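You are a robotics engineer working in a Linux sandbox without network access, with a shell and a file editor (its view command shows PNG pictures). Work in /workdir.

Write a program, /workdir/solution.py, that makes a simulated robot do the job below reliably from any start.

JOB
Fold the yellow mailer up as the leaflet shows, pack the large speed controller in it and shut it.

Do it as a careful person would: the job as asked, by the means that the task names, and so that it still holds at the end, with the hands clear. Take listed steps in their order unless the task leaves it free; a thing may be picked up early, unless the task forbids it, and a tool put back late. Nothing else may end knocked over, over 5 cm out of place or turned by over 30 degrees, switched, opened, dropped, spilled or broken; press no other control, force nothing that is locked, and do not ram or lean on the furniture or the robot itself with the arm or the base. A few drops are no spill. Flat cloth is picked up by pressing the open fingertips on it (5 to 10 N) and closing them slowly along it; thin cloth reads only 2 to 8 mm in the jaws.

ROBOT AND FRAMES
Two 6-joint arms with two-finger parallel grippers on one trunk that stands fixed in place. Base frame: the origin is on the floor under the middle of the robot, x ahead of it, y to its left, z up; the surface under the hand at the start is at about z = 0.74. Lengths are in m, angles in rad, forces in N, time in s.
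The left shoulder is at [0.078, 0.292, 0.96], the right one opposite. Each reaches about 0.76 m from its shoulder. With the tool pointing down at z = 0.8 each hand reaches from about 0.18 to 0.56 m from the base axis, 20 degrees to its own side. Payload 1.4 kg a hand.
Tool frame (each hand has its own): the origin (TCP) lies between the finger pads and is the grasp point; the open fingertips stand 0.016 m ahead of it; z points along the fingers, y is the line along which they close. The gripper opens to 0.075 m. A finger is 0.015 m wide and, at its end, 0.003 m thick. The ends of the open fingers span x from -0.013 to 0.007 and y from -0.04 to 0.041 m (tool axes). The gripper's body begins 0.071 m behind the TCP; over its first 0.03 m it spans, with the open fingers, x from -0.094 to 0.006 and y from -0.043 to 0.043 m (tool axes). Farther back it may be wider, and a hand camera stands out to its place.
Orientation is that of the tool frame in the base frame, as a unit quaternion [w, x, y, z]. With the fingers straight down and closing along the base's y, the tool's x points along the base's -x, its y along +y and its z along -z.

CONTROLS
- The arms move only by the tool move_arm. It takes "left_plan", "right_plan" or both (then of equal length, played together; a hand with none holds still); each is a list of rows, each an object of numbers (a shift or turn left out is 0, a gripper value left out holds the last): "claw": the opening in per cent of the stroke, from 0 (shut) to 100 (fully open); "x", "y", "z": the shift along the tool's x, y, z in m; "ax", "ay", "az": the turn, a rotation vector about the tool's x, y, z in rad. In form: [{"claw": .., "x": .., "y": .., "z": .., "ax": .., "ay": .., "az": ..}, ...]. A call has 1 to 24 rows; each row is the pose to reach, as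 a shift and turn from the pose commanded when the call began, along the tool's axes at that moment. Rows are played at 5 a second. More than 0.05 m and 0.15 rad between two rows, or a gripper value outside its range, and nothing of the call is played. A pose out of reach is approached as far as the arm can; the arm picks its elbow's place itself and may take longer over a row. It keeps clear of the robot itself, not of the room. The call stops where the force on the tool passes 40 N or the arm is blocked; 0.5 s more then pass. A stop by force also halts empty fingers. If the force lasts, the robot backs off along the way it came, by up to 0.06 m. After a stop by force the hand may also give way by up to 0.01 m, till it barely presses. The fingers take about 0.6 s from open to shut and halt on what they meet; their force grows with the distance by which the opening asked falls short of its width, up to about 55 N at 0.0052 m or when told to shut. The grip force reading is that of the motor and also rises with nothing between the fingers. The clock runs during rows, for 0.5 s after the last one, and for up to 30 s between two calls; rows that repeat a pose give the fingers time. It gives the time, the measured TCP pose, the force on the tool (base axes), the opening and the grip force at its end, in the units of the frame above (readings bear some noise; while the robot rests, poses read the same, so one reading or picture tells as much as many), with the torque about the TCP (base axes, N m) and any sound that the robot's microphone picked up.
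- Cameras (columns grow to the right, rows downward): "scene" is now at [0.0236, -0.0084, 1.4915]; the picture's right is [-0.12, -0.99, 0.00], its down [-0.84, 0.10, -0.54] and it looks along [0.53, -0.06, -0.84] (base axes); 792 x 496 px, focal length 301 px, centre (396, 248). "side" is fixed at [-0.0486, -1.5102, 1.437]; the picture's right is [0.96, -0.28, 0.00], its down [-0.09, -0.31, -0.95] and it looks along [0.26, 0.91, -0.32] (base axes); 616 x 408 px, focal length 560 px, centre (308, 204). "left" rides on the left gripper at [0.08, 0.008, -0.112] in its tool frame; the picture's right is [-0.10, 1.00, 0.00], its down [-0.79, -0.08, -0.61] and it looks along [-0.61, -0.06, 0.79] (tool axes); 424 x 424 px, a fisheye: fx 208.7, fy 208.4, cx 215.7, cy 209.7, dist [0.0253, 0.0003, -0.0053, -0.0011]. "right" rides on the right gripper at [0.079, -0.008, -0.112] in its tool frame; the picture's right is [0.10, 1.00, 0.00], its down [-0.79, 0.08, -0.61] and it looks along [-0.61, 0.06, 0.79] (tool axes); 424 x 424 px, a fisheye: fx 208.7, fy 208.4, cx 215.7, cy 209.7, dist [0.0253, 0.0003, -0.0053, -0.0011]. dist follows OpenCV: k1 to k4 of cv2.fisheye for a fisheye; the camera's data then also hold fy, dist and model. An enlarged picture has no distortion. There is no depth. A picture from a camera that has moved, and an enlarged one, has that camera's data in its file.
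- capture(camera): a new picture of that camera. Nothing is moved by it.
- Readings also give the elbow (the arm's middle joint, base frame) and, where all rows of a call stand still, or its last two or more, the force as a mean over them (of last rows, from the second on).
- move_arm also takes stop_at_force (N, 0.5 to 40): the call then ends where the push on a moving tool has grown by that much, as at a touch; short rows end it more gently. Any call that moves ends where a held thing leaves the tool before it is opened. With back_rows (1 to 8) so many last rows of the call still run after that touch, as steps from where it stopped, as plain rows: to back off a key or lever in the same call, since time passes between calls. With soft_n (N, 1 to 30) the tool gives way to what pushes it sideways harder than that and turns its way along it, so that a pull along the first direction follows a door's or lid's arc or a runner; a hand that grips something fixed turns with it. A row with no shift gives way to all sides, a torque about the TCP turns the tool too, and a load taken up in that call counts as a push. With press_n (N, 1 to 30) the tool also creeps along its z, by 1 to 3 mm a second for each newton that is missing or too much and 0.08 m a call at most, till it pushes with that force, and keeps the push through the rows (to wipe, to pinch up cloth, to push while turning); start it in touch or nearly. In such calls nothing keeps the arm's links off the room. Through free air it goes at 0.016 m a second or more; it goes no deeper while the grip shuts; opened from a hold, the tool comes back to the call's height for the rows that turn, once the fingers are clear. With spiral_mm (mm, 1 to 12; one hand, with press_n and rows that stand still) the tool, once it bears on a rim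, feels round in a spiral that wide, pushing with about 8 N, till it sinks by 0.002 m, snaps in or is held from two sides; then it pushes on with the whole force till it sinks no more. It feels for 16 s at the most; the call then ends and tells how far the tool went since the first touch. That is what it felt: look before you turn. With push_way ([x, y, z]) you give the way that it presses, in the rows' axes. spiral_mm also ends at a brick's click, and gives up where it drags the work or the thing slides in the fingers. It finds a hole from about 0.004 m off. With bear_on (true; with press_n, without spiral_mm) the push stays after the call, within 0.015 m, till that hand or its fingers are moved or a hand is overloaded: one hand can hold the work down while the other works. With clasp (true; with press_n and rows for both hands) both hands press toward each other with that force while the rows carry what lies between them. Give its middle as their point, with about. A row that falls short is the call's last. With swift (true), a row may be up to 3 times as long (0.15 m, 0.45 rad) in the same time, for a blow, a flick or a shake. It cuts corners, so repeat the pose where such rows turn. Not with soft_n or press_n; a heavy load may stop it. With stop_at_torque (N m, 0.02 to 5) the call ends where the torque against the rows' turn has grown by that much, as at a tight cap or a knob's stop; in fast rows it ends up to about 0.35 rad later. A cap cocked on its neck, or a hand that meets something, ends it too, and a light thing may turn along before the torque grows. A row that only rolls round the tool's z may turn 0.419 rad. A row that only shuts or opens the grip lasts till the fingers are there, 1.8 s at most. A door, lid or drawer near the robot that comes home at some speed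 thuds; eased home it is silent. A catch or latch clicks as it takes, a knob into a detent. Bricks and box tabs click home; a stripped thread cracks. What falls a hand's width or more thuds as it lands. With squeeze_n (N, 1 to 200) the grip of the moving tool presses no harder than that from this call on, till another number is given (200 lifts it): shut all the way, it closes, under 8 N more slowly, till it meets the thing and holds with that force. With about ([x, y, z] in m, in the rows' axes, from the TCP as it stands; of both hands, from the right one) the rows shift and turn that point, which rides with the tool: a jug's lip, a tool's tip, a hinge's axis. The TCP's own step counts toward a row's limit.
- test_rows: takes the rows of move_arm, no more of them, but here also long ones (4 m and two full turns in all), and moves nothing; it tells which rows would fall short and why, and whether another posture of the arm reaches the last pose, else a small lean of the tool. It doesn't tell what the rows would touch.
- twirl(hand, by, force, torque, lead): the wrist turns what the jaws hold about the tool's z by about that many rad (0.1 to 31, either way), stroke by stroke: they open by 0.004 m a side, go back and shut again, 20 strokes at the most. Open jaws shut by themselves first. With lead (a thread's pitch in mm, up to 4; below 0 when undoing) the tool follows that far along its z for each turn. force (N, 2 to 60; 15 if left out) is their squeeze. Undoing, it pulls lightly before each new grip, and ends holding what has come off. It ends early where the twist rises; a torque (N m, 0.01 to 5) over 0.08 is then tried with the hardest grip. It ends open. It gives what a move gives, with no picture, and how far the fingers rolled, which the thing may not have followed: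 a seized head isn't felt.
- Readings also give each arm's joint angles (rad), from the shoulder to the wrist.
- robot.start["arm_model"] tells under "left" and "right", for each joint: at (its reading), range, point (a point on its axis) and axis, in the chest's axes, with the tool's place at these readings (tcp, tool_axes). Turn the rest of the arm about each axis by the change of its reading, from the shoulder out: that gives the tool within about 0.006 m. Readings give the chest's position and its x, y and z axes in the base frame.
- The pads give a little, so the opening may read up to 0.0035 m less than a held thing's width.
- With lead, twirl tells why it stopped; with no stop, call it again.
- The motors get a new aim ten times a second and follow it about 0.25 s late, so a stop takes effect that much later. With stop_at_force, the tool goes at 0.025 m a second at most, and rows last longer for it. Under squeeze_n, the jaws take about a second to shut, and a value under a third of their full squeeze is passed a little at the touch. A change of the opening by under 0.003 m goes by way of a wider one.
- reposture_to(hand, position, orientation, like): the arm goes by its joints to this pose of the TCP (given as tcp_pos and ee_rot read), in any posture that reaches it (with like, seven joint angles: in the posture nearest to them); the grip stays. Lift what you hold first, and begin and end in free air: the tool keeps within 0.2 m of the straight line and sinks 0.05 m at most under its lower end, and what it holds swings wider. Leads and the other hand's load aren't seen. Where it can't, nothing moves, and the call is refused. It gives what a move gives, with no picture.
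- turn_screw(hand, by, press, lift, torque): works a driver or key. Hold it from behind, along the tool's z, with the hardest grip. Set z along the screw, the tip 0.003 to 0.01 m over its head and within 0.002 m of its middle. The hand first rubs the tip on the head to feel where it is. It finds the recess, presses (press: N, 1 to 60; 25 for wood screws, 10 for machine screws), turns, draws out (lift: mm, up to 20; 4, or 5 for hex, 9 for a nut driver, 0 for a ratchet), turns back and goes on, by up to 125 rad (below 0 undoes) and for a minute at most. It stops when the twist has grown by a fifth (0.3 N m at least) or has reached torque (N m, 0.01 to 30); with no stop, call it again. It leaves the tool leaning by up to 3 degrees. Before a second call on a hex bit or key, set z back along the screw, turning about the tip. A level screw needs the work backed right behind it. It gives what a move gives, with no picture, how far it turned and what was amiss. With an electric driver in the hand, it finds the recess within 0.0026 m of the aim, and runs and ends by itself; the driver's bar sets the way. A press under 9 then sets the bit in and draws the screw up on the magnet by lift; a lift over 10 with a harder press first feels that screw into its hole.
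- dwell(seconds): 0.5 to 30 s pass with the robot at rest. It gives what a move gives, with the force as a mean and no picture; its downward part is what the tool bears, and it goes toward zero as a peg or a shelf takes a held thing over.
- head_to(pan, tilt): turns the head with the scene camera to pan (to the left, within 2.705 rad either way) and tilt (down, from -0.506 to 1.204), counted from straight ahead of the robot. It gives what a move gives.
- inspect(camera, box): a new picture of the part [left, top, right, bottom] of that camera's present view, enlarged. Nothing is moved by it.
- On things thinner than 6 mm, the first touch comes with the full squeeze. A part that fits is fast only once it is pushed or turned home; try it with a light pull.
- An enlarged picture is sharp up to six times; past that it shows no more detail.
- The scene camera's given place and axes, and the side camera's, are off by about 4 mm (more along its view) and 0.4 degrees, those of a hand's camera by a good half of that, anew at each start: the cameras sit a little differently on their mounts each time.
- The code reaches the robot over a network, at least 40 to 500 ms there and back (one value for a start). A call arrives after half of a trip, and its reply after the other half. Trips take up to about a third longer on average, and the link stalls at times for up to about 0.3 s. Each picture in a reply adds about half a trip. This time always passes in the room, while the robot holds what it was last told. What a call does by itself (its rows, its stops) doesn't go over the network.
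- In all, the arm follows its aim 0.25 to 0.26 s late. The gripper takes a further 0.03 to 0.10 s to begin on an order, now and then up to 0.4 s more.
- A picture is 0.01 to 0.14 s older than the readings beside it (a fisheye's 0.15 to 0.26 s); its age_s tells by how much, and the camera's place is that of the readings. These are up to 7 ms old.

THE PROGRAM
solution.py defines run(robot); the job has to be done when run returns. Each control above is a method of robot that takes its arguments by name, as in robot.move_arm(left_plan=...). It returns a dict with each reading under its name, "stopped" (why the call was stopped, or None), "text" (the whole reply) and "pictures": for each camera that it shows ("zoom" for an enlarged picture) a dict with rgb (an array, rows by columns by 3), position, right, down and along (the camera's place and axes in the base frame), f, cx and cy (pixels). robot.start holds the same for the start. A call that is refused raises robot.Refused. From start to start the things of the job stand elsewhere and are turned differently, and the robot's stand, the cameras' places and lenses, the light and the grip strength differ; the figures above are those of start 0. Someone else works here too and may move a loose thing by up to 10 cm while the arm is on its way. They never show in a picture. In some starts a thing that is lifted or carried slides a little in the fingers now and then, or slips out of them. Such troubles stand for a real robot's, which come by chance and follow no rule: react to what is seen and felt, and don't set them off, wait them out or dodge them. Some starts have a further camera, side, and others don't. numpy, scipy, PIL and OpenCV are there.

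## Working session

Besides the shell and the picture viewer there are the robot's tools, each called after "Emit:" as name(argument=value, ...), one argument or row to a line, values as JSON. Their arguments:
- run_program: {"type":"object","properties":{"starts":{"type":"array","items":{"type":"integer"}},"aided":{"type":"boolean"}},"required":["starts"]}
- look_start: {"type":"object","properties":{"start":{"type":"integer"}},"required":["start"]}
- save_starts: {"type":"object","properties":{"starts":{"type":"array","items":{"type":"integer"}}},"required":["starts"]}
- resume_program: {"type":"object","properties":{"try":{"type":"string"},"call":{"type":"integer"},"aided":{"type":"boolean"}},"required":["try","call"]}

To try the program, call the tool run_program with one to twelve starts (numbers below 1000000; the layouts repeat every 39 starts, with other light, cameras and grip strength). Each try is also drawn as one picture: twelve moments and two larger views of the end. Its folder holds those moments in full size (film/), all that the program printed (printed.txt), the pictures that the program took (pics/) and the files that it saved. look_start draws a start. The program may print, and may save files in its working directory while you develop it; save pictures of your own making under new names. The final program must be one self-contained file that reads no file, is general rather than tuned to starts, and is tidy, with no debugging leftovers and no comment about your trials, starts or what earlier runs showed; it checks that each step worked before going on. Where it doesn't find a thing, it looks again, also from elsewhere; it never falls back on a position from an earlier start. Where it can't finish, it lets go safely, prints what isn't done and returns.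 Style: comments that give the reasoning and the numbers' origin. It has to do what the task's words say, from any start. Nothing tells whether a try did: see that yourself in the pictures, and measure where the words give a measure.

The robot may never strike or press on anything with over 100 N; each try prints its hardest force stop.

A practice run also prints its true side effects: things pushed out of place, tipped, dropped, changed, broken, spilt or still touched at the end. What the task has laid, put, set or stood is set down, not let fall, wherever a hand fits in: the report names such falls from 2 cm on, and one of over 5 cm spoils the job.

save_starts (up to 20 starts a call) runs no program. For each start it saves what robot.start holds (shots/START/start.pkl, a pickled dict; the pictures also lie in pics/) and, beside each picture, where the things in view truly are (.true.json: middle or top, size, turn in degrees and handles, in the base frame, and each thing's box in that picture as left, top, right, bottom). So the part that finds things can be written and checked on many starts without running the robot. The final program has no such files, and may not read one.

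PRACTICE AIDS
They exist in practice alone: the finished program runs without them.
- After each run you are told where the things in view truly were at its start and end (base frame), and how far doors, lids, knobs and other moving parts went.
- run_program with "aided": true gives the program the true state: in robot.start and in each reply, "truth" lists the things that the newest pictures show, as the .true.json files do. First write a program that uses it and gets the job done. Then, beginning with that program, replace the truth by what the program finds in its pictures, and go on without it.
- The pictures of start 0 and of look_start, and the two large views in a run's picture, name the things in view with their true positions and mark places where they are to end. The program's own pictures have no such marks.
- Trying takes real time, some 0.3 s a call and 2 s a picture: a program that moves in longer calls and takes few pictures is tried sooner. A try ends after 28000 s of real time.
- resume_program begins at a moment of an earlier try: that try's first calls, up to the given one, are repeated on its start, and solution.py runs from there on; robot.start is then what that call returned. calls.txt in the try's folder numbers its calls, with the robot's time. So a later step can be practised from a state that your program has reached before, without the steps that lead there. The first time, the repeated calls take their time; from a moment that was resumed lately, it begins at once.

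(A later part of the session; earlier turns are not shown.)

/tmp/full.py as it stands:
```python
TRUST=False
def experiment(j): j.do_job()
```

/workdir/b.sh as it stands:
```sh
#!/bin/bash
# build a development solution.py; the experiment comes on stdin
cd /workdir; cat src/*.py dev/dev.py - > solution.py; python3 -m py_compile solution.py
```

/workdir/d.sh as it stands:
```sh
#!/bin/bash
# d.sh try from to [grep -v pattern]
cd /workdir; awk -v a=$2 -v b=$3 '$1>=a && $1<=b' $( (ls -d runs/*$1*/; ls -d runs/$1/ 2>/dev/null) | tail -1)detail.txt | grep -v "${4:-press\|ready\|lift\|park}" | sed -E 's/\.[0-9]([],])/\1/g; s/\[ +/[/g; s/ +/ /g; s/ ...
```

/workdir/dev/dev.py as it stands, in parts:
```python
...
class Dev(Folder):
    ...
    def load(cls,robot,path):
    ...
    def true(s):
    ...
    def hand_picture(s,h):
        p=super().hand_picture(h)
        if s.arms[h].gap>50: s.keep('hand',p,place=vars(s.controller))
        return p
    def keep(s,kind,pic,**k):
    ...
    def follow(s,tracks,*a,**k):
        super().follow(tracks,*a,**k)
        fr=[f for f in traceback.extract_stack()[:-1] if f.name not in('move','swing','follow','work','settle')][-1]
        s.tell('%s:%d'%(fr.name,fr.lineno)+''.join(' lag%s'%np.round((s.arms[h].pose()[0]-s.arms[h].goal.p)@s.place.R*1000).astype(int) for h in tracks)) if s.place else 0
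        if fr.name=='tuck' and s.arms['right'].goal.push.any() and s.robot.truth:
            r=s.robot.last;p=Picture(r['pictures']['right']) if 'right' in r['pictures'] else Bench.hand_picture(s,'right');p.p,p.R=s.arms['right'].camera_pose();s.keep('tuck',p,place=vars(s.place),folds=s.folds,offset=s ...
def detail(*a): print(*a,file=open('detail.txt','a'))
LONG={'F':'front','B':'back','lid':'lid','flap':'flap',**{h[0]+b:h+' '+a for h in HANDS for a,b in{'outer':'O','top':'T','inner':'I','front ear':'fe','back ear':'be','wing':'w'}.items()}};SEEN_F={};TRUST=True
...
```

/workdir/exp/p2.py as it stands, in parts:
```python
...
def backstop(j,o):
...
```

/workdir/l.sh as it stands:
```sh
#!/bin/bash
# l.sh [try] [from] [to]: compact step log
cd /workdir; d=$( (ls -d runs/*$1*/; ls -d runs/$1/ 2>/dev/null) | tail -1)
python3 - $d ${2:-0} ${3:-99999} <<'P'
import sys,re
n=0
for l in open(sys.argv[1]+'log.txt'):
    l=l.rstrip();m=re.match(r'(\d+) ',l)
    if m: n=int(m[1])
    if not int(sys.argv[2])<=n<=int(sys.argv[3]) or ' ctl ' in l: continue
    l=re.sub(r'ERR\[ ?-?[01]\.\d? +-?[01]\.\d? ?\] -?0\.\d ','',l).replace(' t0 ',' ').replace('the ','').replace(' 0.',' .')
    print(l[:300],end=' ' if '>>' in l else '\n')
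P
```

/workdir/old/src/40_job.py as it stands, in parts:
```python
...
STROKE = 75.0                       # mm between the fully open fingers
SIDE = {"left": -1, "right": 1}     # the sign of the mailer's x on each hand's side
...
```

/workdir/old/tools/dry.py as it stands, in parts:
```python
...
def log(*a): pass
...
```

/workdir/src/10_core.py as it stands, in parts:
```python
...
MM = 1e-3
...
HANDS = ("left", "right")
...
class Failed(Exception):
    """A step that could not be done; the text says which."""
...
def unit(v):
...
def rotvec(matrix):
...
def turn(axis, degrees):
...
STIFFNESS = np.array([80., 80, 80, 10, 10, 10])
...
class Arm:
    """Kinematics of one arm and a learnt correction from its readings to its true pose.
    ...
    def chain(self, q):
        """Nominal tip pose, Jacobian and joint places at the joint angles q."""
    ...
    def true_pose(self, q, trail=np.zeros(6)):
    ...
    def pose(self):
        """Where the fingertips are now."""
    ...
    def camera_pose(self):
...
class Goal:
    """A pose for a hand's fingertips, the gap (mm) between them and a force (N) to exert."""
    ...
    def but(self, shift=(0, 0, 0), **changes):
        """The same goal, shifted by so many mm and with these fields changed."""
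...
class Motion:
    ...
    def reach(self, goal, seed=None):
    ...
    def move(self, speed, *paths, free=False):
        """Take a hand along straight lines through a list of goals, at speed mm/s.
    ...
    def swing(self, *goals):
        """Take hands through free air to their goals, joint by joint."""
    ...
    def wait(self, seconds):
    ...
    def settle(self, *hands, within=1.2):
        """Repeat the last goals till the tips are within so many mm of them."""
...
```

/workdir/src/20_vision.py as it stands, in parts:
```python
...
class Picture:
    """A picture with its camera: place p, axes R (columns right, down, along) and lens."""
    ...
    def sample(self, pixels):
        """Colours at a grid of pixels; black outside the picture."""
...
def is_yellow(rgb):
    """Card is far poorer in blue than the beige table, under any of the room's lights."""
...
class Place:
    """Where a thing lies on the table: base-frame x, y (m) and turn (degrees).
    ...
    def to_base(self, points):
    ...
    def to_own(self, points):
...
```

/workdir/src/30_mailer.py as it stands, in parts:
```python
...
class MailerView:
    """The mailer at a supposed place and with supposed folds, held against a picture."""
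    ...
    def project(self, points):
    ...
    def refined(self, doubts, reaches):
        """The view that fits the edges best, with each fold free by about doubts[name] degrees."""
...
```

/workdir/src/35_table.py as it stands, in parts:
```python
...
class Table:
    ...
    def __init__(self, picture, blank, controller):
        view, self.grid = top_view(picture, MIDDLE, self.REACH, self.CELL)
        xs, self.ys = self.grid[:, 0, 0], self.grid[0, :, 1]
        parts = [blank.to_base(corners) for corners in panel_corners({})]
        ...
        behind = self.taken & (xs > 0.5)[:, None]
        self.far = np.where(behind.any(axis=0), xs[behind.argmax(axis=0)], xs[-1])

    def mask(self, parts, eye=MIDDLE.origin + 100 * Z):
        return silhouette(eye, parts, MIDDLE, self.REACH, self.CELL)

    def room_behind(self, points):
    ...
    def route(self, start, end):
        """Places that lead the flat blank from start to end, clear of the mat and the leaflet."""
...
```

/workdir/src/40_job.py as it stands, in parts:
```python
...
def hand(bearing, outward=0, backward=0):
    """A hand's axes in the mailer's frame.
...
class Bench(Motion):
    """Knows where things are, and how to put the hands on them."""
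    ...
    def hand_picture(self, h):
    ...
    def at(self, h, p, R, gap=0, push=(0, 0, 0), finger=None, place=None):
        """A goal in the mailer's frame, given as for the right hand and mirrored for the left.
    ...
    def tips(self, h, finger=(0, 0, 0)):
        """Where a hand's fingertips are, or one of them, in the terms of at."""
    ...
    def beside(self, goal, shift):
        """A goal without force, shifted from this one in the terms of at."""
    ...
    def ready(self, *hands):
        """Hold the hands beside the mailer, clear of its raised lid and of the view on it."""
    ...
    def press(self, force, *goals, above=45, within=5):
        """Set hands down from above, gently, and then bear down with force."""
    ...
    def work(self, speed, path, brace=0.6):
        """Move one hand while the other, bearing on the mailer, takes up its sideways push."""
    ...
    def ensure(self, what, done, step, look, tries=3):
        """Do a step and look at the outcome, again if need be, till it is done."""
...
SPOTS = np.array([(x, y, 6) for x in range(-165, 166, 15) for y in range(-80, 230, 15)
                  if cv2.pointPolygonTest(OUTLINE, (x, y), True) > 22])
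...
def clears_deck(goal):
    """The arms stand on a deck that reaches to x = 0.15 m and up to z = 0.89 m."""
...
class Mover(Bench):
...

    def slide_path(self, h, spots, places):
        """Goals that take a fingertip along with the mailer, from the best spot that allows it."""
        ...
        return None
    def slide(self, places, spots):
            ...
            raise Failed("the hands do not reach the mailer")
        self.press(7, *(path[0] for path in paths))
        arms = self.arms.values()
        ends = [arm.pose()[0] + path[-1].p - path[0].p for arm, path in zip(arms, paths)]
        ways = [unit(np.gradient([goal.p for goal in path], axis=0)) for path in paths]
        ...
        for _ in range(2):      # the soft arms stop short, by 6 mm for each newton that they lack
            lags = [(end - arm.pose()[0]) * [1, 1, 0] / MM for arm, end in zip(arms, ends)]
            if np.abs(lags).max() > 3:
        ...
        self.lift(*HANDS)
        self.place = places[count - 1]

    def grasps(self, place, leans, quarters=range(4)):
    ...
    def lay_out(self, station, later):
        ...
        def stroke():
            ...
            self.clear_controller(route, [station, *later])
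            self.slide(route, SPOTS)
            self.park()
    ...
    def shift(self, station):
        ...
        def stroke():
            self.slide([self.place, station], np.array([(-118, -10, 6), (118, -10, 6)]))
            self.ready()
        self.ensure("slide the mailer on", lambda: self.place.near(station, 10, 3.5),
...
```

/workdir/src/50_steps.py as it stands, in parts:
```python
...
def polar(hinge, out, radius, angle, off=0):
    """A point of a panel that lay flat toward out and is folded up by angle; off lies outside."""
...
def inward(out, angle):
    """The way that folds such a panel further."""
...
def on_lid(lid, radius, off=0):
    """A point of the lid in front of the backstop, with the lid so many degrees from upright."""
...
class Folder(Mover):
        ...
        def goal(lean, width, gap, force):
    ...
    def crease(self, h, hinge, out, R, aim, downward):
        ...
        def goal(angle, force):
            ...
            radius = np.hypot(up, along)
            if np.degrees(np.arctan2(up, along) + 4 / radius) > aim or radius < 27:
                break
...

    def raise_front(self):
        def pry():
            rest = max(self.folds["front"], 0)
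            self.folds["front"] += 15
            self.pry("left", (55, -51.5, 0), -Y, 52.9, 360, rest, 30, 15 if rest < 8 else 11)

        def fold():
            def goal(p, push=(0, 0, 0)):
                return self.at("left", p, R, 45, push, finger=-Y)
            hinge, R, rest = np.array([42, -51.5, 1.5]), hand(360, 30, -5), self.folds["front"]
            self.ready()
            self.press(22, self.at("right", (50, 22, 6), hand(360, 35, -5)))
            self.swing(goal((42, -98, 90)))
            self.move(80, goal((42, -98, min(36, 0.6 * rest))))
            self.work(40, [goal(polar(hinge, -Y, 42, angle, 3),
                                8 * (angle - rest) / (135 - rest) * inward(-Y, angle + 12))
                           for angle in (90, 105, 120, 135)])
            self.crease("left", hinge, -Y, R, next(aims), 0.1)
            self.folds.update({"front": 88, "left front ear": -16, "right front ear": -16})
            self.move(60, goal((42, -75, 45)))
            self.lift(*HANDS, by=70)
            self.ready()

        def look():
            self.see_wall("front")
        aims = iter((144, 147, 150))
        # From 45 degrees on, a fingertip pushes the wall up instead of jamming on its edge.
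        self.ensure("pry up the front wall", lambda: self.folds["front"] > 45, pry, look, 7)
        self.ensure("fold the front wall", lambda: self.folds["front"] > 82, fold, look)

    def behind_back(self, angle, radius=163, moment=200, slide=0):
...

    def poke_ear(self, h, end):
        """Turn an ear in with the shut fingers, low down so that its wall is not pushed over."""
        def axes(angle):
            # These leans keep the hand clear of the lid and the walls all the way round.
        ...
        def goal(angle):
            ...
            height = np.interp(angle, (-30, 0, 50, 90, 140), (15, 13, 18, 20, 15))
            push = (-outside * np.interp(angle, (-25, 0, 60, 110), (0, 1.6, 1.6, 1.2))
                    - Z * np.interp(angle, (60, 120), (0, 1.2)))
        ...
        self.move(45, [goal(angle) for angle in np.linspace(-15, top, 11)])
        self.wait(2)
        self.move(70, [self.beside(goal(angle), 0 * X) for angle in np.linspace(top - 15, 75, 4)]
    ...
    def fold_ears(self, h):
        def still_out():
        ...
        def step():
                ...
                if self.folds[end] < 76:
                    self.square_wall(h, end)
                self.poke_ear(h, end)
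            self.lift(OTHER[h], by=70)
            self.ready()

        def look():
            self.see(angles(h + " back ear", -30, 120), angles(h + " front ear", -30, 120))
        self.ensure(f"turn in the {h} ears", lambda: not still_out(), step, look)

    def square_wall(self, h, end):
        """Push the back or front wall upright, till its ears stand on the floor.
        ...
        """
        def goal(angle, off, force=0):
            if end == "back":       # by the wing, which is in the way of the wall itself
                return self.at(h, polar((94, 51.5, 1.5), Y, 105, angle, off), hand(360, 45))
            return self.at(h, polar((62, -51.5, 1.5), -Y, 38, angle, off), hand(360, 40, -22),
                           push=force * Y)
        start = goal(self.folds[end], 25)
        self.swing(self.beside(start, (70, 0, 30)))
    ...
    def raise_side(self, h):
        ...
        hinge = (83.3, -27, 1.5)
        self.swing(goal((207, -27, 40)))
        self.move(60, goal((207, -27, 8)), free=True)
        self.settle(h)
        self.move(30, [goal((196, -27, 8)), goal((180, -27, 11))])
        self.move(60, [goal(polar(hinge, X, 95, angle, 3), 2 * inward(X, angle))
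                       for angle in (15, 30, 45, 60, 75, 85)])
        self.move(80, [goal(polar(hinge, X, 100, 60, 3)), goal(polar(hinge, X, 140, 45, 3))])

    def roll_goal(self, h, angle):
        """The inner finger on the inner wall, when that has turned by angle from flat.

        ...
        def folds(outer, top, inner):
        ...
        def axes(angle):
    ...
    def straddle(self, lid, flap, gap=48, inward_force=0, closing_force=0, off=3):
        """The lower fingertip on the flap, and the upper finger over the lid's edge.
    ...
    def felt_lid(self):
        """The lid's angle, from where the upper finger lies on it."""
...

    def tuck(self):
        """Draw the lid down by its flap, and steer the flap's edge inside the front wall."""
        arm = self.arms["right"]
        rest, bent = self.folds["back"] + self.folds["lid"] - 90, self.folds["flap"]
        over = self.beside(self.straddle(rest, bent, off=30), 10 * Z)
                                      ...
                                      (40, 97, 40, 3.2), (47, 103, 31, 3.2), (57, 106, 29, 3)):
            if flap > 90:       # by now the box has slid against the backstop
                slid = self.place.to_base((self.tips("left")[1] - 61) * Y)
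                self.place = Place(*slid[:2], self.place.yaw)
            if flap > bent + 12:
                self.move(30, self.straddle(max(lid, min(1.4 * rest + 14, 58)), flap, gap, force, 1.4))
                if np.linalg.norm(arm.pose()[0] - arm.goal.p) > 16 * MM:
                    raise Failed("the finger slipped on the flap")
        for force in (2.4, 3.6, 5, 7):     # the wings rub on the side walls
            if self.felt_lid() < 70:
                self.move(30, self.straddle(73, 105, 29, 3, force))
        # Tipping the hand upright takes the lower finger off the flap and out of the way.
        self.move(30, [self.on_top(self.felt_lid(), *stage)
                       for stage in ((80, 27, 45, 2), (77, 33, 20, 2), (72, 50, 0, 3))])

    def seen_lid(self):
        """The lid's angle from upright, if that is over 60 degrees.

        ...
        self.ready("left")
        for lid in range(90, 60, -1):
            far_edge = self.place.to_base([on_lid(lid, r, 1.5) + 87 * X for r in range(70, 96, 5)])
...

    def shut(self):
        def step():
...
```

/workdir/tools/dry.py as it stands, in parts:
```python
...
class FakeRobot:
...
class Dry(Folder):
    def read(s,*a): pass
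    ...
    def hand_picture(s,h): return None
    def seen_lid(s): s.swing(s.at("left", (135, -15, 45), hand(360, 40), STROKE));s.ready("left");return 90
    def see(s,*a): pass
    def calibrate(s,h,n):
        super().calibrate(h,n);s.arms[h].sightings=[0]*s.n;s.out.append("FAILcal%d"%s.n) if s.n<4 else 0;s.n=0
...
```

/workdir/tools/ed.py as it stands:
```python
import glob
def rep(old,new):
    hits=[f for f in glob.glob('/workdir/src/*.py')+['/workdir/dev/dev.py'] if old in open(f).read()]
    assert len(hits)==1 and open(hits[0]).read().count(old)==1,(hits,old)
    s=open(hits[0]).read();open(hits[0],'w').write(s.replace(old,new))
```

View /workdir/view/a.png

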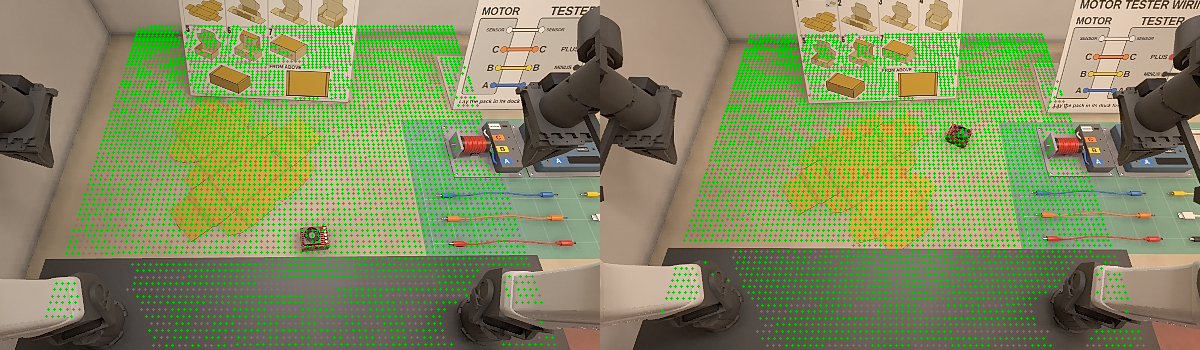

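```bash
cd /workdir; ./d.sh 087_start8 54 74 XXX; cat /tmp/st.py | head -40; ls runs/087_start8/pics | head -30 | tr '\n' ' '
```

```text
54 press070 lag[-2 1 2] lag[0 0 3] L[-76,-79,7]f[1,0,4] R[59,85,8]f[0,-1,6] m[-2,-4,1] 
58 back_off103 lag[3 2 -2] L[27,-98,6]f[1,1,1] R[-3,167,76]f[1,0,-2] m[7,9,2] -335 t0 
59 back_off103 lag[-5 0 -1] L[2,-149,76]f[0,1,-2] m[7,9,2] -335 t0 
60 park058 lag[-2 -1 -3] lag[3 -1 3] m[7,9,2] -335 t0 
66 press067 lag[-1 -1 1] lag[2 0 -1] L[-76,-81,51]f[5,-1,1] R[62,70,50]f[3,1,1] m[-4,-4,2] 
67 press068 lag[0 -1 -2] lag[0 -2 1] L[-74,-80,11]f[0,0,1] R[60,68,14]f[0,0,1] m[-4,-4,2] 
68 press070 lag[-1 2 2] lag[2 0 3] L[-75,-78,7]f[-1,1,6] R[62,70,9]f[2,-1,4] m[-4,-4,1] 
72 back_off103 lag[4 2 -2] L[50,-117,4]f[1,0,0] R[27,140,77]f[0,-1,-2] m[8,-15,2] 27 t0 
73 back_off103 lag[1 -1 -1] L[16,-157,76]f[0,1,-2] m[8,-15,2] 27 t0 
74 park058 lag[-3 1 -1] lag[1 1 1] m[8,-15,2] 27 t0 
import pickle
exec(''.join(open(f).read() for f in sorted(__import__('glob').glob('/workdir/src/*.py'))))
np.set_printoptions(precision=2,suppress=True,linewidth=200)
st=pickle.load(open('/workdir/shots/0/start.pkl','rb'))
print('margin for ways 0,45,...315 deg (0=+x)')
for h,p in (('left',(.30,.18)),('left',(.42,.3)),('left',(.28,.42)),('right',(.3,-.05)),('right',(.4,.1))):
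    a=Arm(st,h)
    for lean,back in ((35,-20),(35,-8),(35,4),(35,16),(48,-8)):
        R=turn(Z,-90)@hand(270+90*SIDE[h],lean*SIDE[h],back);q=a.solve(np.array([*p,.746]),R,a.q0)
        if q is None: print(h,p,lean,back,None);continue
        J=a.chain(q)[2][:3];K=np.linalg.inv(J/STIFFNESS@J.T)/1000
        W=np.array([turn(Z,d)@X for d in range(0,360,45)])
        print(h[0],p,lean,back,np.array([w@K@w+.5*(K@w)[2] for w in W]))
000_left.json 000_left.png 000_right.json 000_right.png 000_scene.json 000_scene.png 000_side.json 000_side.png 003_scene.json 003_scene.png 004_zoom.json 004_zoom.png 005_scene.json 005_scene.png 006_zoom.json 006_zoom.png 008_left.json 008_left.png 011_left.json 011_left.png 014_left.json 014_left.png 016_left.json 016_left.png 020_right.json 020_right.png 023_right.json 023_right.png 025_right.json 025_right.png 
```

```bash
cd /workdir; PYTHONPATH=tools python3 - <<'P'
from ed import rep
rep('''            q[2] = max(q[2], 0.35)
        return None
''','''            q[2] = max(q[2], 0.35)
        return None

    def solve_nearly(self, p, R, seed):
        """The same, but with the hand up to 8 degrees off R where a joint is at its limit."""
        def miss(q):
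            now_p, now_R, _ = self.true_pose(q)
            return np.r_[(now_p - p) / MM, rotvec(now_R @ R.T) / np.radians(8)]
        fit = least_squares(miss, np.clip(seed, *self.limits.T), bounds=self.limits.T, xtol=1e-4)
        return fit.x if np.linalg.norm(fit.fun) < 1 else None

    def wedging(self, q, way):
        """How much harder the tips bear down for each newton that holds them back on this way."""
        J = self.chain(q)[2][:3]
        give = J[2] / STIFFNESS @ J.T
        return give @ way / give[2]
''')
rep('''    def reach(self, goal, seed=None):
        arm = self.arms[goal.hand]
        return arm.solve(goal.p, goal.R, arm.joints() if seed is None else seed)

    def must_reach(self, goal, seed=None):
        joints = self.reach(goal, seed)
        if joints is None:
            raise Failed(f"the {goal.hand} hand cannot reach {goal.p.round(3).tolist()}")
        return joints
''','''    def reach(self, goal):
        arm = self.arms[goal.hand]
        return arm.solve(goal.p, goal.R, arm.joints())

    def must_reach(self, goal, seed=None):
        arm = self.arms[goal.hand]
        for solve in (arm.solve, arm.solve_nearly):
            joints = solve(goal.p, goal.R, arm.joints() if seed is None else seed)
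            if joints is not None:
                return joints
        raise Failed(f"the {goal.hand} hand cannot reach {goal.p.round(3).tolist()}")
''')
P
cat > /tmp/fb.py <<'P'
import sys;__name__='x'
exec(open('/workdir/tools/dry.py').read())
st=pickle.load(open('/workdir/shots/0/start.pkl','rb'))
old=Arm.solve_nearly;W={}
def sn(s,p,R,seed):
    q=old(s,p,R,seed)
    if q is not None:
        k=s.name[0]+str(np.abs(s.limits-q[:,None]).min(1).argmin())+'@%d'%[f.lineno for f in traceback.extract_stack() if f.filename=='<string>' and f.name not in('move','swing','follow','press','lift','settle','work','must_reach','<listcomp>','<genexpr>')][-1];W[k]=max(W.get(k,0),round(np.degrees(np.linalg.norm(rotvec(s.true_pose(q)[1]@R.T)))))
    return q
Arm.solve_nearly=sn
def go(code,x,y=.065,yaw=-90,**folds):
    global fit_controller
    j=Dry(FakeRobot(st));j.bad={};j.out=[];j.env=[];j.place=Place(x,y,yaw);j.folds.update(folds);W.clear();o='';j.controller=Place(.57,-.08,190);fit_controller=lambda *a:j.controller;j.clear_controller=lambda *a:0
    try: j.ready();exec(code)
    except Failed as e: o='FAIL %s %s'%(str(e)[4:9]+str(e)[-22:],['%s%d'%(f.name,f.lineno) for f in traceback.extract_tb(e.__traceback__) if f.filename=='<string>'][-4:-2])
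    print(code[2:14],x,y,yaw,o,W,{k:round(v) for k,v in j.bad.items() if not k.startswith(('lim','table'))})
exec(sys.argv[1])
P
python3 /tmp/fb.py "
for x in (.33,.35,.37,.39,.41): go('j.fold_back()',x,back=40)
for x in (.31,.33,.35,.37,.39,.41): go('j.raise_front()',x,back=40)
" | sed "s/'//g"
```

```text
fold_back() 0.33 0.065 -90  {} {}
fold_back() 0.35 0.065 -90  {} {}
fold_back() 0.37 0.065 -90  {} {}
fold_back() 0.39 0.065 -90  {} {}
fold_back() 0.41 0.065 -90  {l2@1528: 0} {}
raise_front( 0.31 0.065 -90  {} {deck:pry1411: -3}
raise_front( 0.33 0.065 -90  {} {}
raise_front( 0.35 0.065 -90  {} {}
raise_front( 0.37 0.065 -90  {} {}
raise_front( 0.39 0.065 -90  {} {}
raise_front( 0.41 0.065 -90  {} {}
```

```bash
cd /workdir; python3 /tmp/fb.py "
j=Dry(FakeRobot(st))
for b,o,k in ((360,35,-8),(360,35,16),(360,42,-4),(360,42,4),(375,42,4),(390,42,4),(390,42,12),(345,42,0)):
  print((b,o,k),end=' ')
  for x in (.285,.34,.395):
    j.place=Place(x,.065,-90)
    for h in HANDS:
      g=j.at(h,(138,-22,6),hand(b,o,k));q=j.reach(g)
      print('  --' if q is None or j.reach(g.but(45*Z)) is None else '%5.2f'%j.arms[h].wedging(q,X),'' if clears_deck(g) else 'D',end='')
  c=np.array([138,-22,6])+HAND_CORNERS@hand(b,o,k).T;print('  ',c[[4,5]].round().astype(int).tolist(),c[:,2].min().round())
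"
```

```text
(360, 35, -8)  1.69  1.05  1.48  1.06  1.28  1.00    [[185, -94, 58], [103, -98, 115]] 43.0
(360, 35, 16) -0.35  0.29 -0.16  0.27 -0.03  0.26    [[192, -63, 80], [110, -55, 137]] 38.0
(360, 42, -4)  1.16  0.94  1.06  0.93  0.95  0.88    [[193, -90, 56], [119, -92, 123]] 27.0
(360, 42, 4)  0.57  0.80  0.60  0.76  0.58  0.70    [[196, -80, 64], [122, -78, 131]] 27.0
(375, 42, 4)  0.79  0.87  0.77  0.84  0.72  0.78    [[208, -77, 53], [137, -100, 119]] 26.0
(390, 42, 4)   -- D 0.90 D  --  0.88   --  0.82    [[219, -69, 43], [156, -117, 104]] 28.0
(390, 42, 12)   --  0.71   --  0.67   --  0.62    [[221, -60, 48], [160, -103, 115]] 22.0
(345, 42, 0)  0.64  0.81  0.65  0.78  0.63  0.72    [[182, -84, 71], [111, -59, 136]] 27.0
```

```bash
cd /workdir; for s in 0 2 5 8 9 17 23 27 34; do echo -n "$s: "; grep -A2 ">> pry up" runs/087_start$s/log.txt | grep -o "see t[0-9]* 0.[0-9]*\| F=[0-9]*\|stopped in row [0-9]*" | sed 's/see t[0-9]* 0//' | tr '\n' ' '; echo; done; ./d.sh 087_start2 145 186 "ready\|park\|press06[78]\|back_off" | head -40;  grep -A1 ">> pry up" runs/083_start*/log.txt | grep -o "see t[0-9]* 0.[0-9]*\| F=[0-9]*" | tr '\n' ' '
```

```text
0: .349  F=14 .348  F=23 .354  F=28 .356  F=58 
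2: .350  F=17 stopped in row 4 stopped in row 4 stopped in row 9 stopped in row 9 .375  F=19 .381  F=23 .384  F=29 .386  F=61 
5: .354  F=16 .360  F=18 .366 .366  F=29 .369  F=35 .368  F=60 
8: .350  F=14 .348  F=25 .348  F=32 .350  F=61 
9: .380  F=15 .383  F=22 .384  F=30 .386  F=62 
17: .350  F=14 .348  F=25 .351  F=32 .354  F=58 
23: .341  F=14 stopped in row 6 stopped in row 6 .351  F=17 .350  F=24 .352  F=57 
27: .373  F=16 .379  F=19 .378  F=28 .380  F=61 
34: .382  F=16 .384  F=26 .393  F=33 .393  F=57 
146 press067 lag[0 0 1] L[-54,-72,33]f[-3,-1,1]w75 m[-1,-6,2] 
147 press068 lag[0 0 0] L[-55,-71,9]f[-1,0,2]w75 m[-1,-6,2] 
148 press070 lag[1 0 2] L[-54,-71,4]f[0,3,22]w74 m[-1,-6,2] 
149 pry397 lag[1 -3 1] L[-53,-72,3]f[2,-3,25]w65 g14 m[-1,-8,1] 1 t0 
151 pry399 lag[3 4 -8] L[-52,-59,13]f[-2,-4,20]w33 m[0,-6,1] F=15
152 pry400 lag[3 -10 1] L[-51,-76,24]f[1,1,15]w74 m[1,-6,1] 
153 lift076 lag[4 -2 0] L[-51,-68,38]f[0,-1,-2]w75 m[0,-5,1] 
154 pry404 lag[1 0 -1] L[-54,-70,54]f[2,4,-1]w75 m[0,-5,1] 
157 press067 lag[0 0 0] L[-55,-71,47]f[-1,0,3]w75 m[-1,-6,1] 
158 press068 lag[-1 -2 -1] L[-56,-72,8]f[0,-1,2]w75 m[-1,-6,1] 
159 press069 lag[-1 -1 0] L[-55,-72,9]f[-3,-2,0]w75 m[-1,-6,1] 
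160 press070 lag[0 0 2] L[-55,-71,4]f[1,3,23]w74 m[-1,-6,1] 
170 press067 lag[1 -1 -1] L[-54,-71,47]f[-4,-3,1]w75 R[229,-33,119]f[2,0,2] m[0,-6,1] -1 t0 
171 press068 lag[1 -2 0] L[-54,-72,9]f[0,1,1]w75 m[0,-6,1] -1 t0 
172 press069 lag[1 0 -1] L[-54,-70,9]f[2,0,0]w75 m[0,-6,1] -1 t0 
173 press070 lag[2 1 2] L[-52,-70,4]f[1,2,22]w74 m[0,-6,1] -1 t0 
174 pry397 lag[1 -4 1] L[-53,-71,3]f[0,-4,22]w64 g13 m[0,-8,1] B=35 rT=0.6
185 press067 lag[-1 0 1] L[-56,-71,46]f[-2,-2,1]w75 m[0,-6,1] 
186 press068 lag[0 1 1] L[-54,-70,10]f[-1,0,3]w75 m[0,-6,1] 
see t250 0.379  F=17 see t275 0.381  F=28 see t300 0.381  F=53 see t353 0.335  F=18 see t384 0.335  F=32 see t416 0.339  F=63 
```

```bash
cd /workdir; for s in 0 2 5 8 9 17 23 27 34; do echo -n "$s: "; grep -A1 ">> fold the back" runs/087_start$s/log.txt | grep -o "see t[0-9]* 0.[0-9]*\| B=[0-9]*\|[lr]be=[-0-9]*" | sed 's/see t[0-9]* 0//' | tr '\n' ' ';  grep "crease" runs/087_start$s/detail.txt | sed -E 's/.*L\[[-0-9.]*,(-?[0-9]*)\.[0-9],([0-9]*)\.[0-9]\].*[ ]([BF])=([0-9]*).*/\3\4(\1,\2)/;t;d' | tr '\n' ' '; echo; done; ./l.sh 087_start9 232 400;  ./l.sh 087_start23 288 362; ./d.sh 087_start9 278 296
```

```text
0: .319  B=87 lbe=-10 rbe=-10 F141(0,31) F145(3,29) F146(3,29) F97(-25,42) B144(16,35) B108(44,45) 
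2: .304  B=79 .303  B=92 lbe=-26 rbe=-26 F142(3,33) F146(5,30) F148(6,30) F101(-21,45) B136(37,23) B99(51,44) B145(15,35) B148(14,32) F83(47,43) 
5: .332  B=88 lbe=-11 rbe=-11 F141(2,32) F145(4,30) F146(5,30) F95(-26,43) B144(16,34) B145(15,32) B118(33,48) 
8: .307  B=91 lbe=-22 rbe=-22 F141(4,33) F146(6,31) F147(7,31) F96(-23,44) B144(17,35) B147(15,32) B149(14,31) F86(48,44) 
9: .355  B=88 lbe=-12 rbe=-12 F142(2,32) F146(5,30) F147(5,29) F102(-21,44) B144(17,35) B145(15,34) B107(46,43) 
17: .309  B=88 lbe=-11 rbe=-11 F142(2,32) F146(4,30) F148(5,29) F97(-24,43) B144(17,35) B146(16,33) B121(31,48) 
23: .293  B=88 lbe=-7 rbe=-11 F141(4,33) F145(7,31) F146(7,30) F94(-24,43) B145(17,34) B109(46,43) 
27: .350  B=87 lbe=-12 rbe=-12 F142(1,32) F146(3,30) F148(4,29) F100(-23,43) B144(16,35) B146(15,34) B104(48,44) 
34: .353  B=85 lbe=-4 F141(2,32) F145(4,30) F147(5,29) F98(-23,44) B139(36,24) B140(34,23) B142(32,22) B102(49,44) 
232 see t589 .355 .064 -91.0 F=87 B=88 lbe=-12 rI=6 rbe=-12 t0
232 >> slide mailer on 244 see t621 .378 .063 -89.4 B=71 t0
244 >> slide mailer on 254 see t644 .394 .065 -88.8  t0
255 >> turn in right ears 278 see t716 .394 .065 -89.0 F=82 B=81 rfe=87 rbe=87 t0
278 >> turn in left ears 295 see t772 .395 .064 -89.5 lfe=87 lbe=58 t0
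295 >> turn in left ears 307 see t812 .395 .064 -89.5 lbe=55 rI=8 t0
307 >> turn in left ears 319 see t850 .396 .064 -89.5 B=71 lfe=70 lbe=75 t0
EXC [('experiment', 2063), ('do_job', 1888), ('fold_ears', 1997), ('fold_ears', 1573), ('ensure', 2027), ('ensure', 1121)] Failed('could not turn in left ears: it did not stay so')
288 see t666 .293 .083 -90.6 B=88 lI=3 lbe=-7 rI=4 rbe=-11 t0
288 >> slide mailer on 300 see t695 .369 .067 -86.2 B=68 rI=8 t0
300 >> slide mailer on 310 see t717 .396 .067 -85.6  t0
311 >> turn in right ears 333 see t784 .396 .067 -85.7 F=80 B=84 rfe=89 rbe=41 t0
333 >> turn in right ears 345 see t821 .397 .067 -85.8 B=81 lI=6 rbe=84 t0
345 >> turn in left ears 362 see t873 .397 .067 -85.9 lfe=85 lbe=88 t0
282 poke_ear549 lag[1 -1 -1] L[-152,58,42]f[-1,1,2] m[1,-3,1] 
283 poke_ear551 lag[-16 7 -1] L[-128,84,13]f[-4,0,2] m[1,-3,1] lbe=-20
284 poke_ear553 lag[0 -23 -8] L[-45,10,7]f[-8,-10,8] m[2,-2,1] -1 t0 B=87 lbe=122
286 poke_ear555 lag[0 1 0] L[-149,20,19]f[1,0,0] m[2,-2,1] -1 t0 B=79 lbe=58
287 poke_ear549 lag[0 0 2] L[-152,-59,44]f[0,3,-2] m[2,-2,1] -1 t0 
288 poke_ear551 lag[1 -2 -1] L[-111,-79,14]f[-1,1,3] m[2,-2,1] -1 t0 
289 poke_ear553 lag[-1 -5 -4] L[-53,-30,11]f[-1,3,-2] m[2,-2,1] -1 t0 lfe=151
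291 poke_ear555 lag[-2 0 0] L[-151,-18,18]f[2,-3,1] m[2,-2,1] -1 t0 F=82 lfe=87
```

```bash
cd /workdir; ./d.sh 087_start9 296 319; ./d.sh 087_start23 311 326; for s in 0 5 8 17 27 34; do grep -A1 "poke_ear:1551" runs/087_start$s/detail.txt | grep -v "^--" | grep "\[[-0-9.]*,[0-9]" | grep -v "[LR]\[[-0-9.]*,-" | sed -E 's/ poke_ear:15.. lag//; s/f\[.*t0//; s/f\[.*\]//; s/\.[0-9]//g; s/ +/ /g; s/\[ /[/' | tr '\n' ' '; echo; done
```

```text
299 poke_ear549 lag[0 0 -3] L[-153,58,40]f[0,1,2] m[1,-3,1] -1 t0 
300 poke_ear551 lag[1 0 -1] L[-111,77,13]f[-1,1,1] m[1,-3,1] -1 t0 
301 poke_ear553 lag[0 3 2] L[-45,36,17]f[-3,-4,3] m[1,-3,1] -1 t0 lbe=69
303 poke_ear555 lag[-1 0 1] L[-150,18,20]f[0,-2,1] m[2,-3,1] -1 t0 lbe=54 lfe=86
311 poke_ear549 lag[0 -1 -1] L[-152,57,42]f[-1,1,2] m[2,-3,1] -1 t0 
312 poke_ear551 lag[2 -1 -1] L[-110,75,13]f[-1,1,2] m[2,-3,1] -1 t0 
313 poke_ear553 lag[1 -12 -3] L[-44,21,11]f[-5,-7,5] m[2,-2,1] -1 t0 B=76 lbe=138 lfe=87
315 poke_ear555 lag[0 0 -1] L[-149,18,18]f[1,-2,0] m[2,-2,1] -1 t0 B=72 lbe=75 lfe=69
316 square_wall586 lag[-1 -2 -5] R[163,109,116]f[-1,-7,-1] m[1,-3,1] 
317 square_wall587 lag[-1 -2 -5] R[92,109,86]f[2,-6,0] m[1,-3,1] B=71 rw=-0.2
318 square_wall588 lag[0 11 0] R[94,51,105]f[0,7,-2] m[1,-3,1] B=92 flap=-3.9 lid=0.3 rw=9
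320 square_wall590 lag[-1 0 1] R[163,85,135]f[-2,2,-2] m[1,-3,1] B=86 rw=1.2
321 poke_ear549 lag[-3 -1 0] R[150,58,42]f[0,3,-2] m[1,-3,1] 
322 poke_ear551 lag[14 6 -3] R[126,82,11]f[5,-2,1] m[1,-3,1] rbe=-23
323 poke_ear553 lag[-1 -4 -1] R[45,29,13]f[6,-6,4] m[1,-3,1] B=84 rbe=40
325 poke_ear555 lag[-1 0 1] R[148,18,20]f[-1,2,-3] m[1,-3,1] 
326 poke_ear549 lag[-5 -3 -1] R[148,-62,41]f[-1,3,-2] m[1,-3,1] 
283[15 7 -4] R[127,83,10] rbe=-19 284[2 -1 -3] R[48,32,12] B=80 rbe=152 299[-15 5 -4] L[-126,82,11] lbe=-19 300[-2 -2 -3] L[-48,31,11] lbe=152 
293[14 8 -1] R[126,84,13] rbe=-21 294[2 0 -3] R[47,33,12] B=80 rbe=154 310[-15 2 -5] L[-127,79,10] lbe=-20 311[-2 -3 -5] L[-48,30,10] B=81 lbe=152 
331[14 8 -2] R[126,85,13] rbe=-26 332[1 -2 -3] R[47,31,12] B=83 rbe=154 347[-14 6 -1] L[-126,83,13] B=84 lbe=-27 348[-2 -4 -4] L[-47,29,10] lbe=151 
281[15 8 -4] R[127,85,11] rbe=-21 282[2 -3 -4] R[47,30,11] B=81 rbe=152 297[-15 5 -5] L[-127,82,9] lbe=-21 298[-1 -2 -4] L[-47,31,11] lbe=151 
253[15 6 -4] R[126,82,11] rbe=-21 254[1 -2 -3] R[47,31,12] rbe=153 270[-15 7 -1] L[-127,83,13] lbe=-20 271[-1 -3 -3] L[-47,31,11] lbe=152 
262[16 10 -1] R[128,87,14] rbe=-13 263[1 -2 -4] R[47,31,11] B=79 rbe=151 278[-17 6 -5] L[-129,83,10] lbe=-13 279[-1 -3 -1] L[-47,30,14] lbe=149 
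```

```bash
cd /workdir; cp -r src old/src_087; PYTHONPATH=tools python3 - <<'P'
from ed import rep
import re
def between(f,a,b,new):
    s=open(f).read();i=s.index(a);j=s.index(b,i);open(f,'w').write(s[:i]+new+s[j:])
J,S='src/40_job.py','src/50_steps.py'
rep('''        self.far = np.where(behind.any(axis=0), xs[behind.argmax(axis=0)], xs[-1])
''','''        self.far = np.where(behind.any(axis=0), xs[behind.argmax(axis=0)], xs[-1])
        # What only looks bare beyond these bounds is not; of the mat, only the rim is free.
        self.taken |= ((xs[:, None] <= self.near) | (xs[:, None] >= self.far)
                       | (self.ys < self.right - 0.05))
''')
between(J,'    def slide_path(','        self.press(7, *(path[0]','''    def slide_path(self, h, places):
        """Goals that take a fingertip along with the blank, from the best spot that allows it."""
        middle = places[len(places) // 2]
        # Far apart and on either side of the card's middle, the hands turn it most surely.
        ideal = middle.origin - SIDE[h] * 0.125 * Y
        distances = np.linalg.norm(middle.to_base(SPOTS) - ideal, axis=1)
        for spot in SPOTS[np.argsort(distances)[:np.sum(distances < 0.085)]]:
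            points = [place.to_base(spot) for place in places]
            if not all(x > self.table.near + 0.025 and SIDE[h] * (place.y - y) > 0.06
                       for (x, y, _), place in zip(points, places)):
                continue
            # A hand that pushes its fingers ahead can jam like a door wedge: with the card's
            # friction of up to 0.7, it does so at a wedging of 1.4.
            best, least = None, 1.15
            for away, roll, lean in product((4, 16, -8, -20), (90, 60), (35, 44)):
                R = turn(Z, -90) @ hand(270 + roll * SIDE[h], lean * SIDE[h], away)
                path, worst = [Goal(h, p, R) for p in points], 0.6
                for goal, way in zip(path, unit(np.gradient(points, axis=0))):
                    q = self.reach(goal.but(45 * Z)) if clears_deck(goal.but(-20 * X)) else None
                    worst = np.inf if q is None else max(worst, self.arms[h].wedging(q, way))
                    if worst >= least:
                        break
                else:
                    best, least = path, worst
            if best:
                return best
        return None

    def slide_blank(self, route):
        """Slide the flat blank as far along its route as the hands reach in one stroke."""
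        for count in range(min(len(route), 8), 1, -1):
            paths = [self.slide_path(h, route[:count]) for h in HANDS]
            if all(paths):
                return self.slide(paths, route[count - 1])
        raise Failed("the hands do not reach the mailer")

    def slide(self, paths, end):
        """Press on the card with both hands, and take it along their paths to the place end.

        Fingers grip card twice as well as card grips the table, so it follows them.
        """
''')
rep('''        ends = [arm.pose()[0] + path[-1].p - path[0].p for arm, path in zip(arms, paths)]''','''        aims = [arm.pose()[0] + path[-1].p - path[0].p for arm, path in zip(arms, paths)]''')
rep('''lags = [(end - arm.pose()[0]) * [1, 1, 0] / MM for arm, end in zip(arms, ends)]''','''lags = [(aim - arm.pose()[0]) * [1, 1, 0] / MM for arm, aim in zip(arms, aims)]''')
rep("        self.place = places[count - 1]\n","        self.place = end\n")
rep("self.slide(route, SPOTS)","self.slide_blank(route)")
rep('''            self.slide([self.place, station], np.array([(-118, -10, 6), (118, -10, 6)]))
''','''            # Placed and leaning so, the hands neither jam nor touch the raised lid's wings.
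            self.slide([[self.at(h, (138, -27, 6), hand(360, 42, 4), place=place)
                         for place in (self.place, station)] for h in HANDS], station)
''')
rep("or radius < 27:","or radius < 22:")
between(S,'    def raise_front(','        def fold():','''    def raise_front(self):
        def pry():
            rest = max(self.folds["front"], 0)
            self.folds["front"] += 15
            self.pry("left", (55, -51.5, 0), -Y, 52.9, 360, rest, 30, 15 if rest < 8 else 11)

        def lift():
            """Press a finger's pad against the wall's edge, and carry that up by friction."""
            def goal(angle, effort=1, off=0):
                edge = polar((42, -51.5, 1.5), -Y, 53, angle)
                push = (np.interp(angle, (rest, rest + 18), (0, 6)) * inward(-Y, angle)
                        + np.interp(angle, (45, 75), (6, 0)) * inward(-Y, angle + 90))
                return self.at("left", edge + 9 * R[:, 2] - off * Y, R, STROKE, effort * push, -Y)
            R, rest = hand(360, 25, -12), self.folds["front"]
            self.ready()
            self.press(22, self.at("right", (55, -15, 6), hand(360, 35, -5)))
            self.swing(goal(rest, 0, 9).but(45 * Z))
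            self.move(60, goal(rest, 0, 9), free=True)
            self.settle("left")
            self.folds["front"] = 55
            self.work(30, [goal(rest, 0), goal(rest, 0.5)]
                      + [goal(angle) for angle in np.linspace(rest, 100, 8)])
            self.work(60, [goal(90, 0.4), goal(70, 0), goal(50, 0, 8), goal(50, 0, 8).but(50 * Z)])
            self.lift("right", by=70)
            self.ready()

''')
rep('''        self.ensure("pry up the front wall", lambda: self.folds["front"] > 45, pry, look, 7)
''','''        self.ensure("pry up the front wall", lambda: self.folds["front"] > 45,
                    lambda: lift() if self.folds["front"] > 12 else pry(), look, 7)
''')
between(S,'    def poke_ear(','        def axes(angle):','''    def straighten_ear(self, h):
        """Push a back ear forward from behind its wall, where poke_ear cannot get round it."""
        def goal(angle, force=0):
            along, outside = (turn(Z, -angle) @ axis for axis in (X, Y))
            return self.at(h, (80, 52, 22) + 41 * along + 8 * outside, hand(270, 52, -15),
                           push=-force * outside)
        first = goal(self.folds[h + " back ear"] - 25)
        self.swing(self.beside(first, (60, 0, 15)))
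        self.move(80, first, free=True)
        self.folds[h + " back ear"] = 10
        self.move(60, [goal(0, 1), goal(18, 1.5), goal(36, 1.5)])
        self.move(80, [goal(5), self.beside(goal(5), (60, 0, 15))])
        self.ready(h)

    def poke_ear(self, h, end):
        """Turn an ear in with the shut fingers, low down so that its wall is not pushed over."""
''')
between(S,'            push = (-outside * np.interp(angle, (-25, 0, 60, 110)','        self.wait(2)','''            push = (-outside * np.interp(angle, (60, 110), (1.7, 1.3))
                    - Z * np.interp(angle, (60, 120), (0, 1.2)))
            return self.at(h, (80, sign * 52, height) + 36 * along + 7 * outside, axes(angle),
                           push=push * np.interp(angle - rest, (-15, 10), (0, 1)))
        sign, top = (1, 162) if end == "back" else (-1, 146)
        rest = self.folds[f"{h} {end} ear"]
        start = min(-20, rest - 15)
        self.swing(self.beside(goal(0), (37, 0, 30)).but(R=goal(start).R))
        self.move(80, [self.beside(goal(start), x * X) for x in (37, 3)], free=True)
        self.folds[f"{h} {end} ear"] = 84
        self.move(45, [goal(angle) for angle in np.linspace(start + 12, top, 11)])
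''')
rep('''                    self.square_wall(h, end)
                self.poke_ear(h, end)
''','''                    self.square_wall(h, end)
                if end == "back" and self.folds[h + " back ear"] < 5:
                    self.straighten_ear(h)
                self.poke_ear(h, end)
''')
rep('''lambda: not still_out(), step, look)''','''lambda: not still_out(), step, look, 5)''')
rep('''        def goal(angle, off, force=0):
            if end == "back":       # by the wing, which is in the way of the wall itself
                return self.at(h, polar((94, 51.5, 1.5), Y, 105, angle, off), hand(360, 45))
''','''        def goal(angle, off, force=0):
            if end == "back":       # by the wing, which is in the way of the wall itself
                return self.at(h, polar((94, 51.5, 1.5), Y, 101 + off, angle, off), hand(360, 45))
''')
rep("start = goal(self.folds[end], 25)","start = goal(self.folds[end], 28)")
between(S,'        self.swing(goal((207, -27, 40)))','        self.move(60, [goal(polar(hinge, X, 95','''        self.swing(goal((207, -27, 40)))
        for z in (5.5, 4, 2.5):     # the wall's edge is 6 mm up; at 3 mm the finger is on the table
            self.move(60, goal((207, -27, z)))
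            self.settle(h, within=7 - z)
            self.move(30, [goal((190, -27, z)), goal((178, -27, 10))])
            if self.tips(h, finger=X)[0] < 189:     # it has passed the edge, at 193 mm
                break
        else:
            raise Failed("the finger does not get under it")
''')
rep('''            if flap > 90:       # by now the box has slid against the backstop
                slid = self.place.to_base((self.tips("left")[1] - 61) * Y)
                self.place = Place(*slid[:2], self.place.yaw)
            if flap > bent + 12:
                self.move(30, self.straddle(max(lid, min(1.4 * rest + 14, 58)), flap, gap, force, 1.4))
                if np.linalg.norm(arm.pose()[0] - arm.goal.p) > 16 * MM:
                    raise Failed("the finger slipped on the flap")
        for force in (2.4, 3.6, 5, 7):     # the wings rub on the side walls
            if self.felt_lid() < 70:
                self.move(30, self.straddle(73, 105, 29, 3, force))
''','''            if flap > bent + 12:
                lid = max(lid, min(1.4 * rest + 14, 58))
                self.move(30, self.straddle(lid, flap, gap, force, closing))
                lag = (arm.goal.p - arm.pose()[0]) @ self.place.R / MM
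                if np.linalg.norm(lag) > 20:
                    raise Failed("the finger slipped on the flap")
                # Card differs in stiffness, and the box may slide till it meets the backstop.
                closing = np.clip(closing + lag @ inward(Y, 105 + lid) / 9, 1, 3.5)
                self.track_box(lid=lid - 5, flap=flap + 5)
        for more in (1, 2.2, 3.6, 5.6):     # the wings rub on the side walls
            if self.felt_lid() < 70:
                self.move(30, self.straddle(73, 105, 29, 3, closing + more))
''')
rep('''        arm = self.arms["right"]
        rest, bent =''','''        arm, closing = self.arms["right"], 1.4
        rest, bent =''')
rep('''    def tuck(self):''','''    def track_box(self, **folds):
        """Follow the box's place with the right hand's camera, while the arm hides it."""
        view = MailerView(self.hand_picture("right"), self.place, {**self.folds, **folds})
        view = view.refined({"back": 3, "lid": 10, "flap": 15, "left wing": 3}, (8, 6, 4, 3, 2))
        slid = np.clip(self.place.to_own(view.place.origin)[1], -4, 4)
        self.place = Place(*self.place.to_base(0.8 * slid * Y)[:2], self.place.yaw)

    def tuck(self):''')
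between(S,'        for lid in range(90, 60, -1):','    def shut(','''
        def is_card(lid, x):
            points = self.place.to_base([on_lid(lid, r, 1.5) + x * X for r in range(70, 96, 5)])
            return is_yellow(picture.sample(picture.project(points)[None])).mean() >= 0.5
        # An open lid shows by its near wing; else its far edge is where the card ends.
        if any(is_card(lid, -55) and is_card(lid + 5, -55) for lid in range(0, 51, 5)):
            return None
        return next((lid for lid in range(90, 60, -1) if not is_card(lid, 87)), None)

''')
rep('''        if fr.name=='tuck' and s.arms['right'].goal.push.any() and s.robot.truth:
            r=s.robot.last;p=Picture(r['pictures']['right']) if 'right' in r['pictures'] else Bench.hand_picture(s,'right');p.p,p.R=s.arms['right'].camera_pose();s.keep('tuck',p,place=vars(s.place),folds=s.folds,offset=s.offset)
''','''    def seen_lid(s):
        v=super().seen_lid();log(s.robot.n,'seen_lid',v,{k:round(x,1) for k,x in s.true()[1].items() if k in('lid','flap','F','B')});return v
''')
rep("if s.arms[h].gap>50: s.keep('hand',p,place=vars(s.controller))","if s.arms[h].gap>20: s.keep('hand',p,place=vars(s.controller),box=vars(s.place),folds=s.folds)")
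P
sed -i "s/    def see(s,\*a): pass/    def see(s,*a): pass\n    def track_box(s,**k): pass/" tools/dry.py
mkdir -p tables; for f in $(ls runs/0[6-8]*/table_*.pkl); do n=$(echo $f | sed 's/.*start\([0-9]*\).*/\1/'); [ $n -lt 39 ] && cp $f tables/$n.pkl; done; ls tables | wc -l; time python3 tools/dry.py | sed "s/'//g" | cut -c1-1500 | grep -v "^lim"
```

```text
12

table:pick_controller1252 1 [(5, 27)]
table:set_controller_down1264 1 [(5, 27)]
table:set_controller_down1268 1 [(5, 27)]
real	3m7.127s
user	4m50.902s
sys	0m0.990s
```

```bash
cd /workdir; ./b.sh < /tmp/full.py
```

```text
(no output)
```

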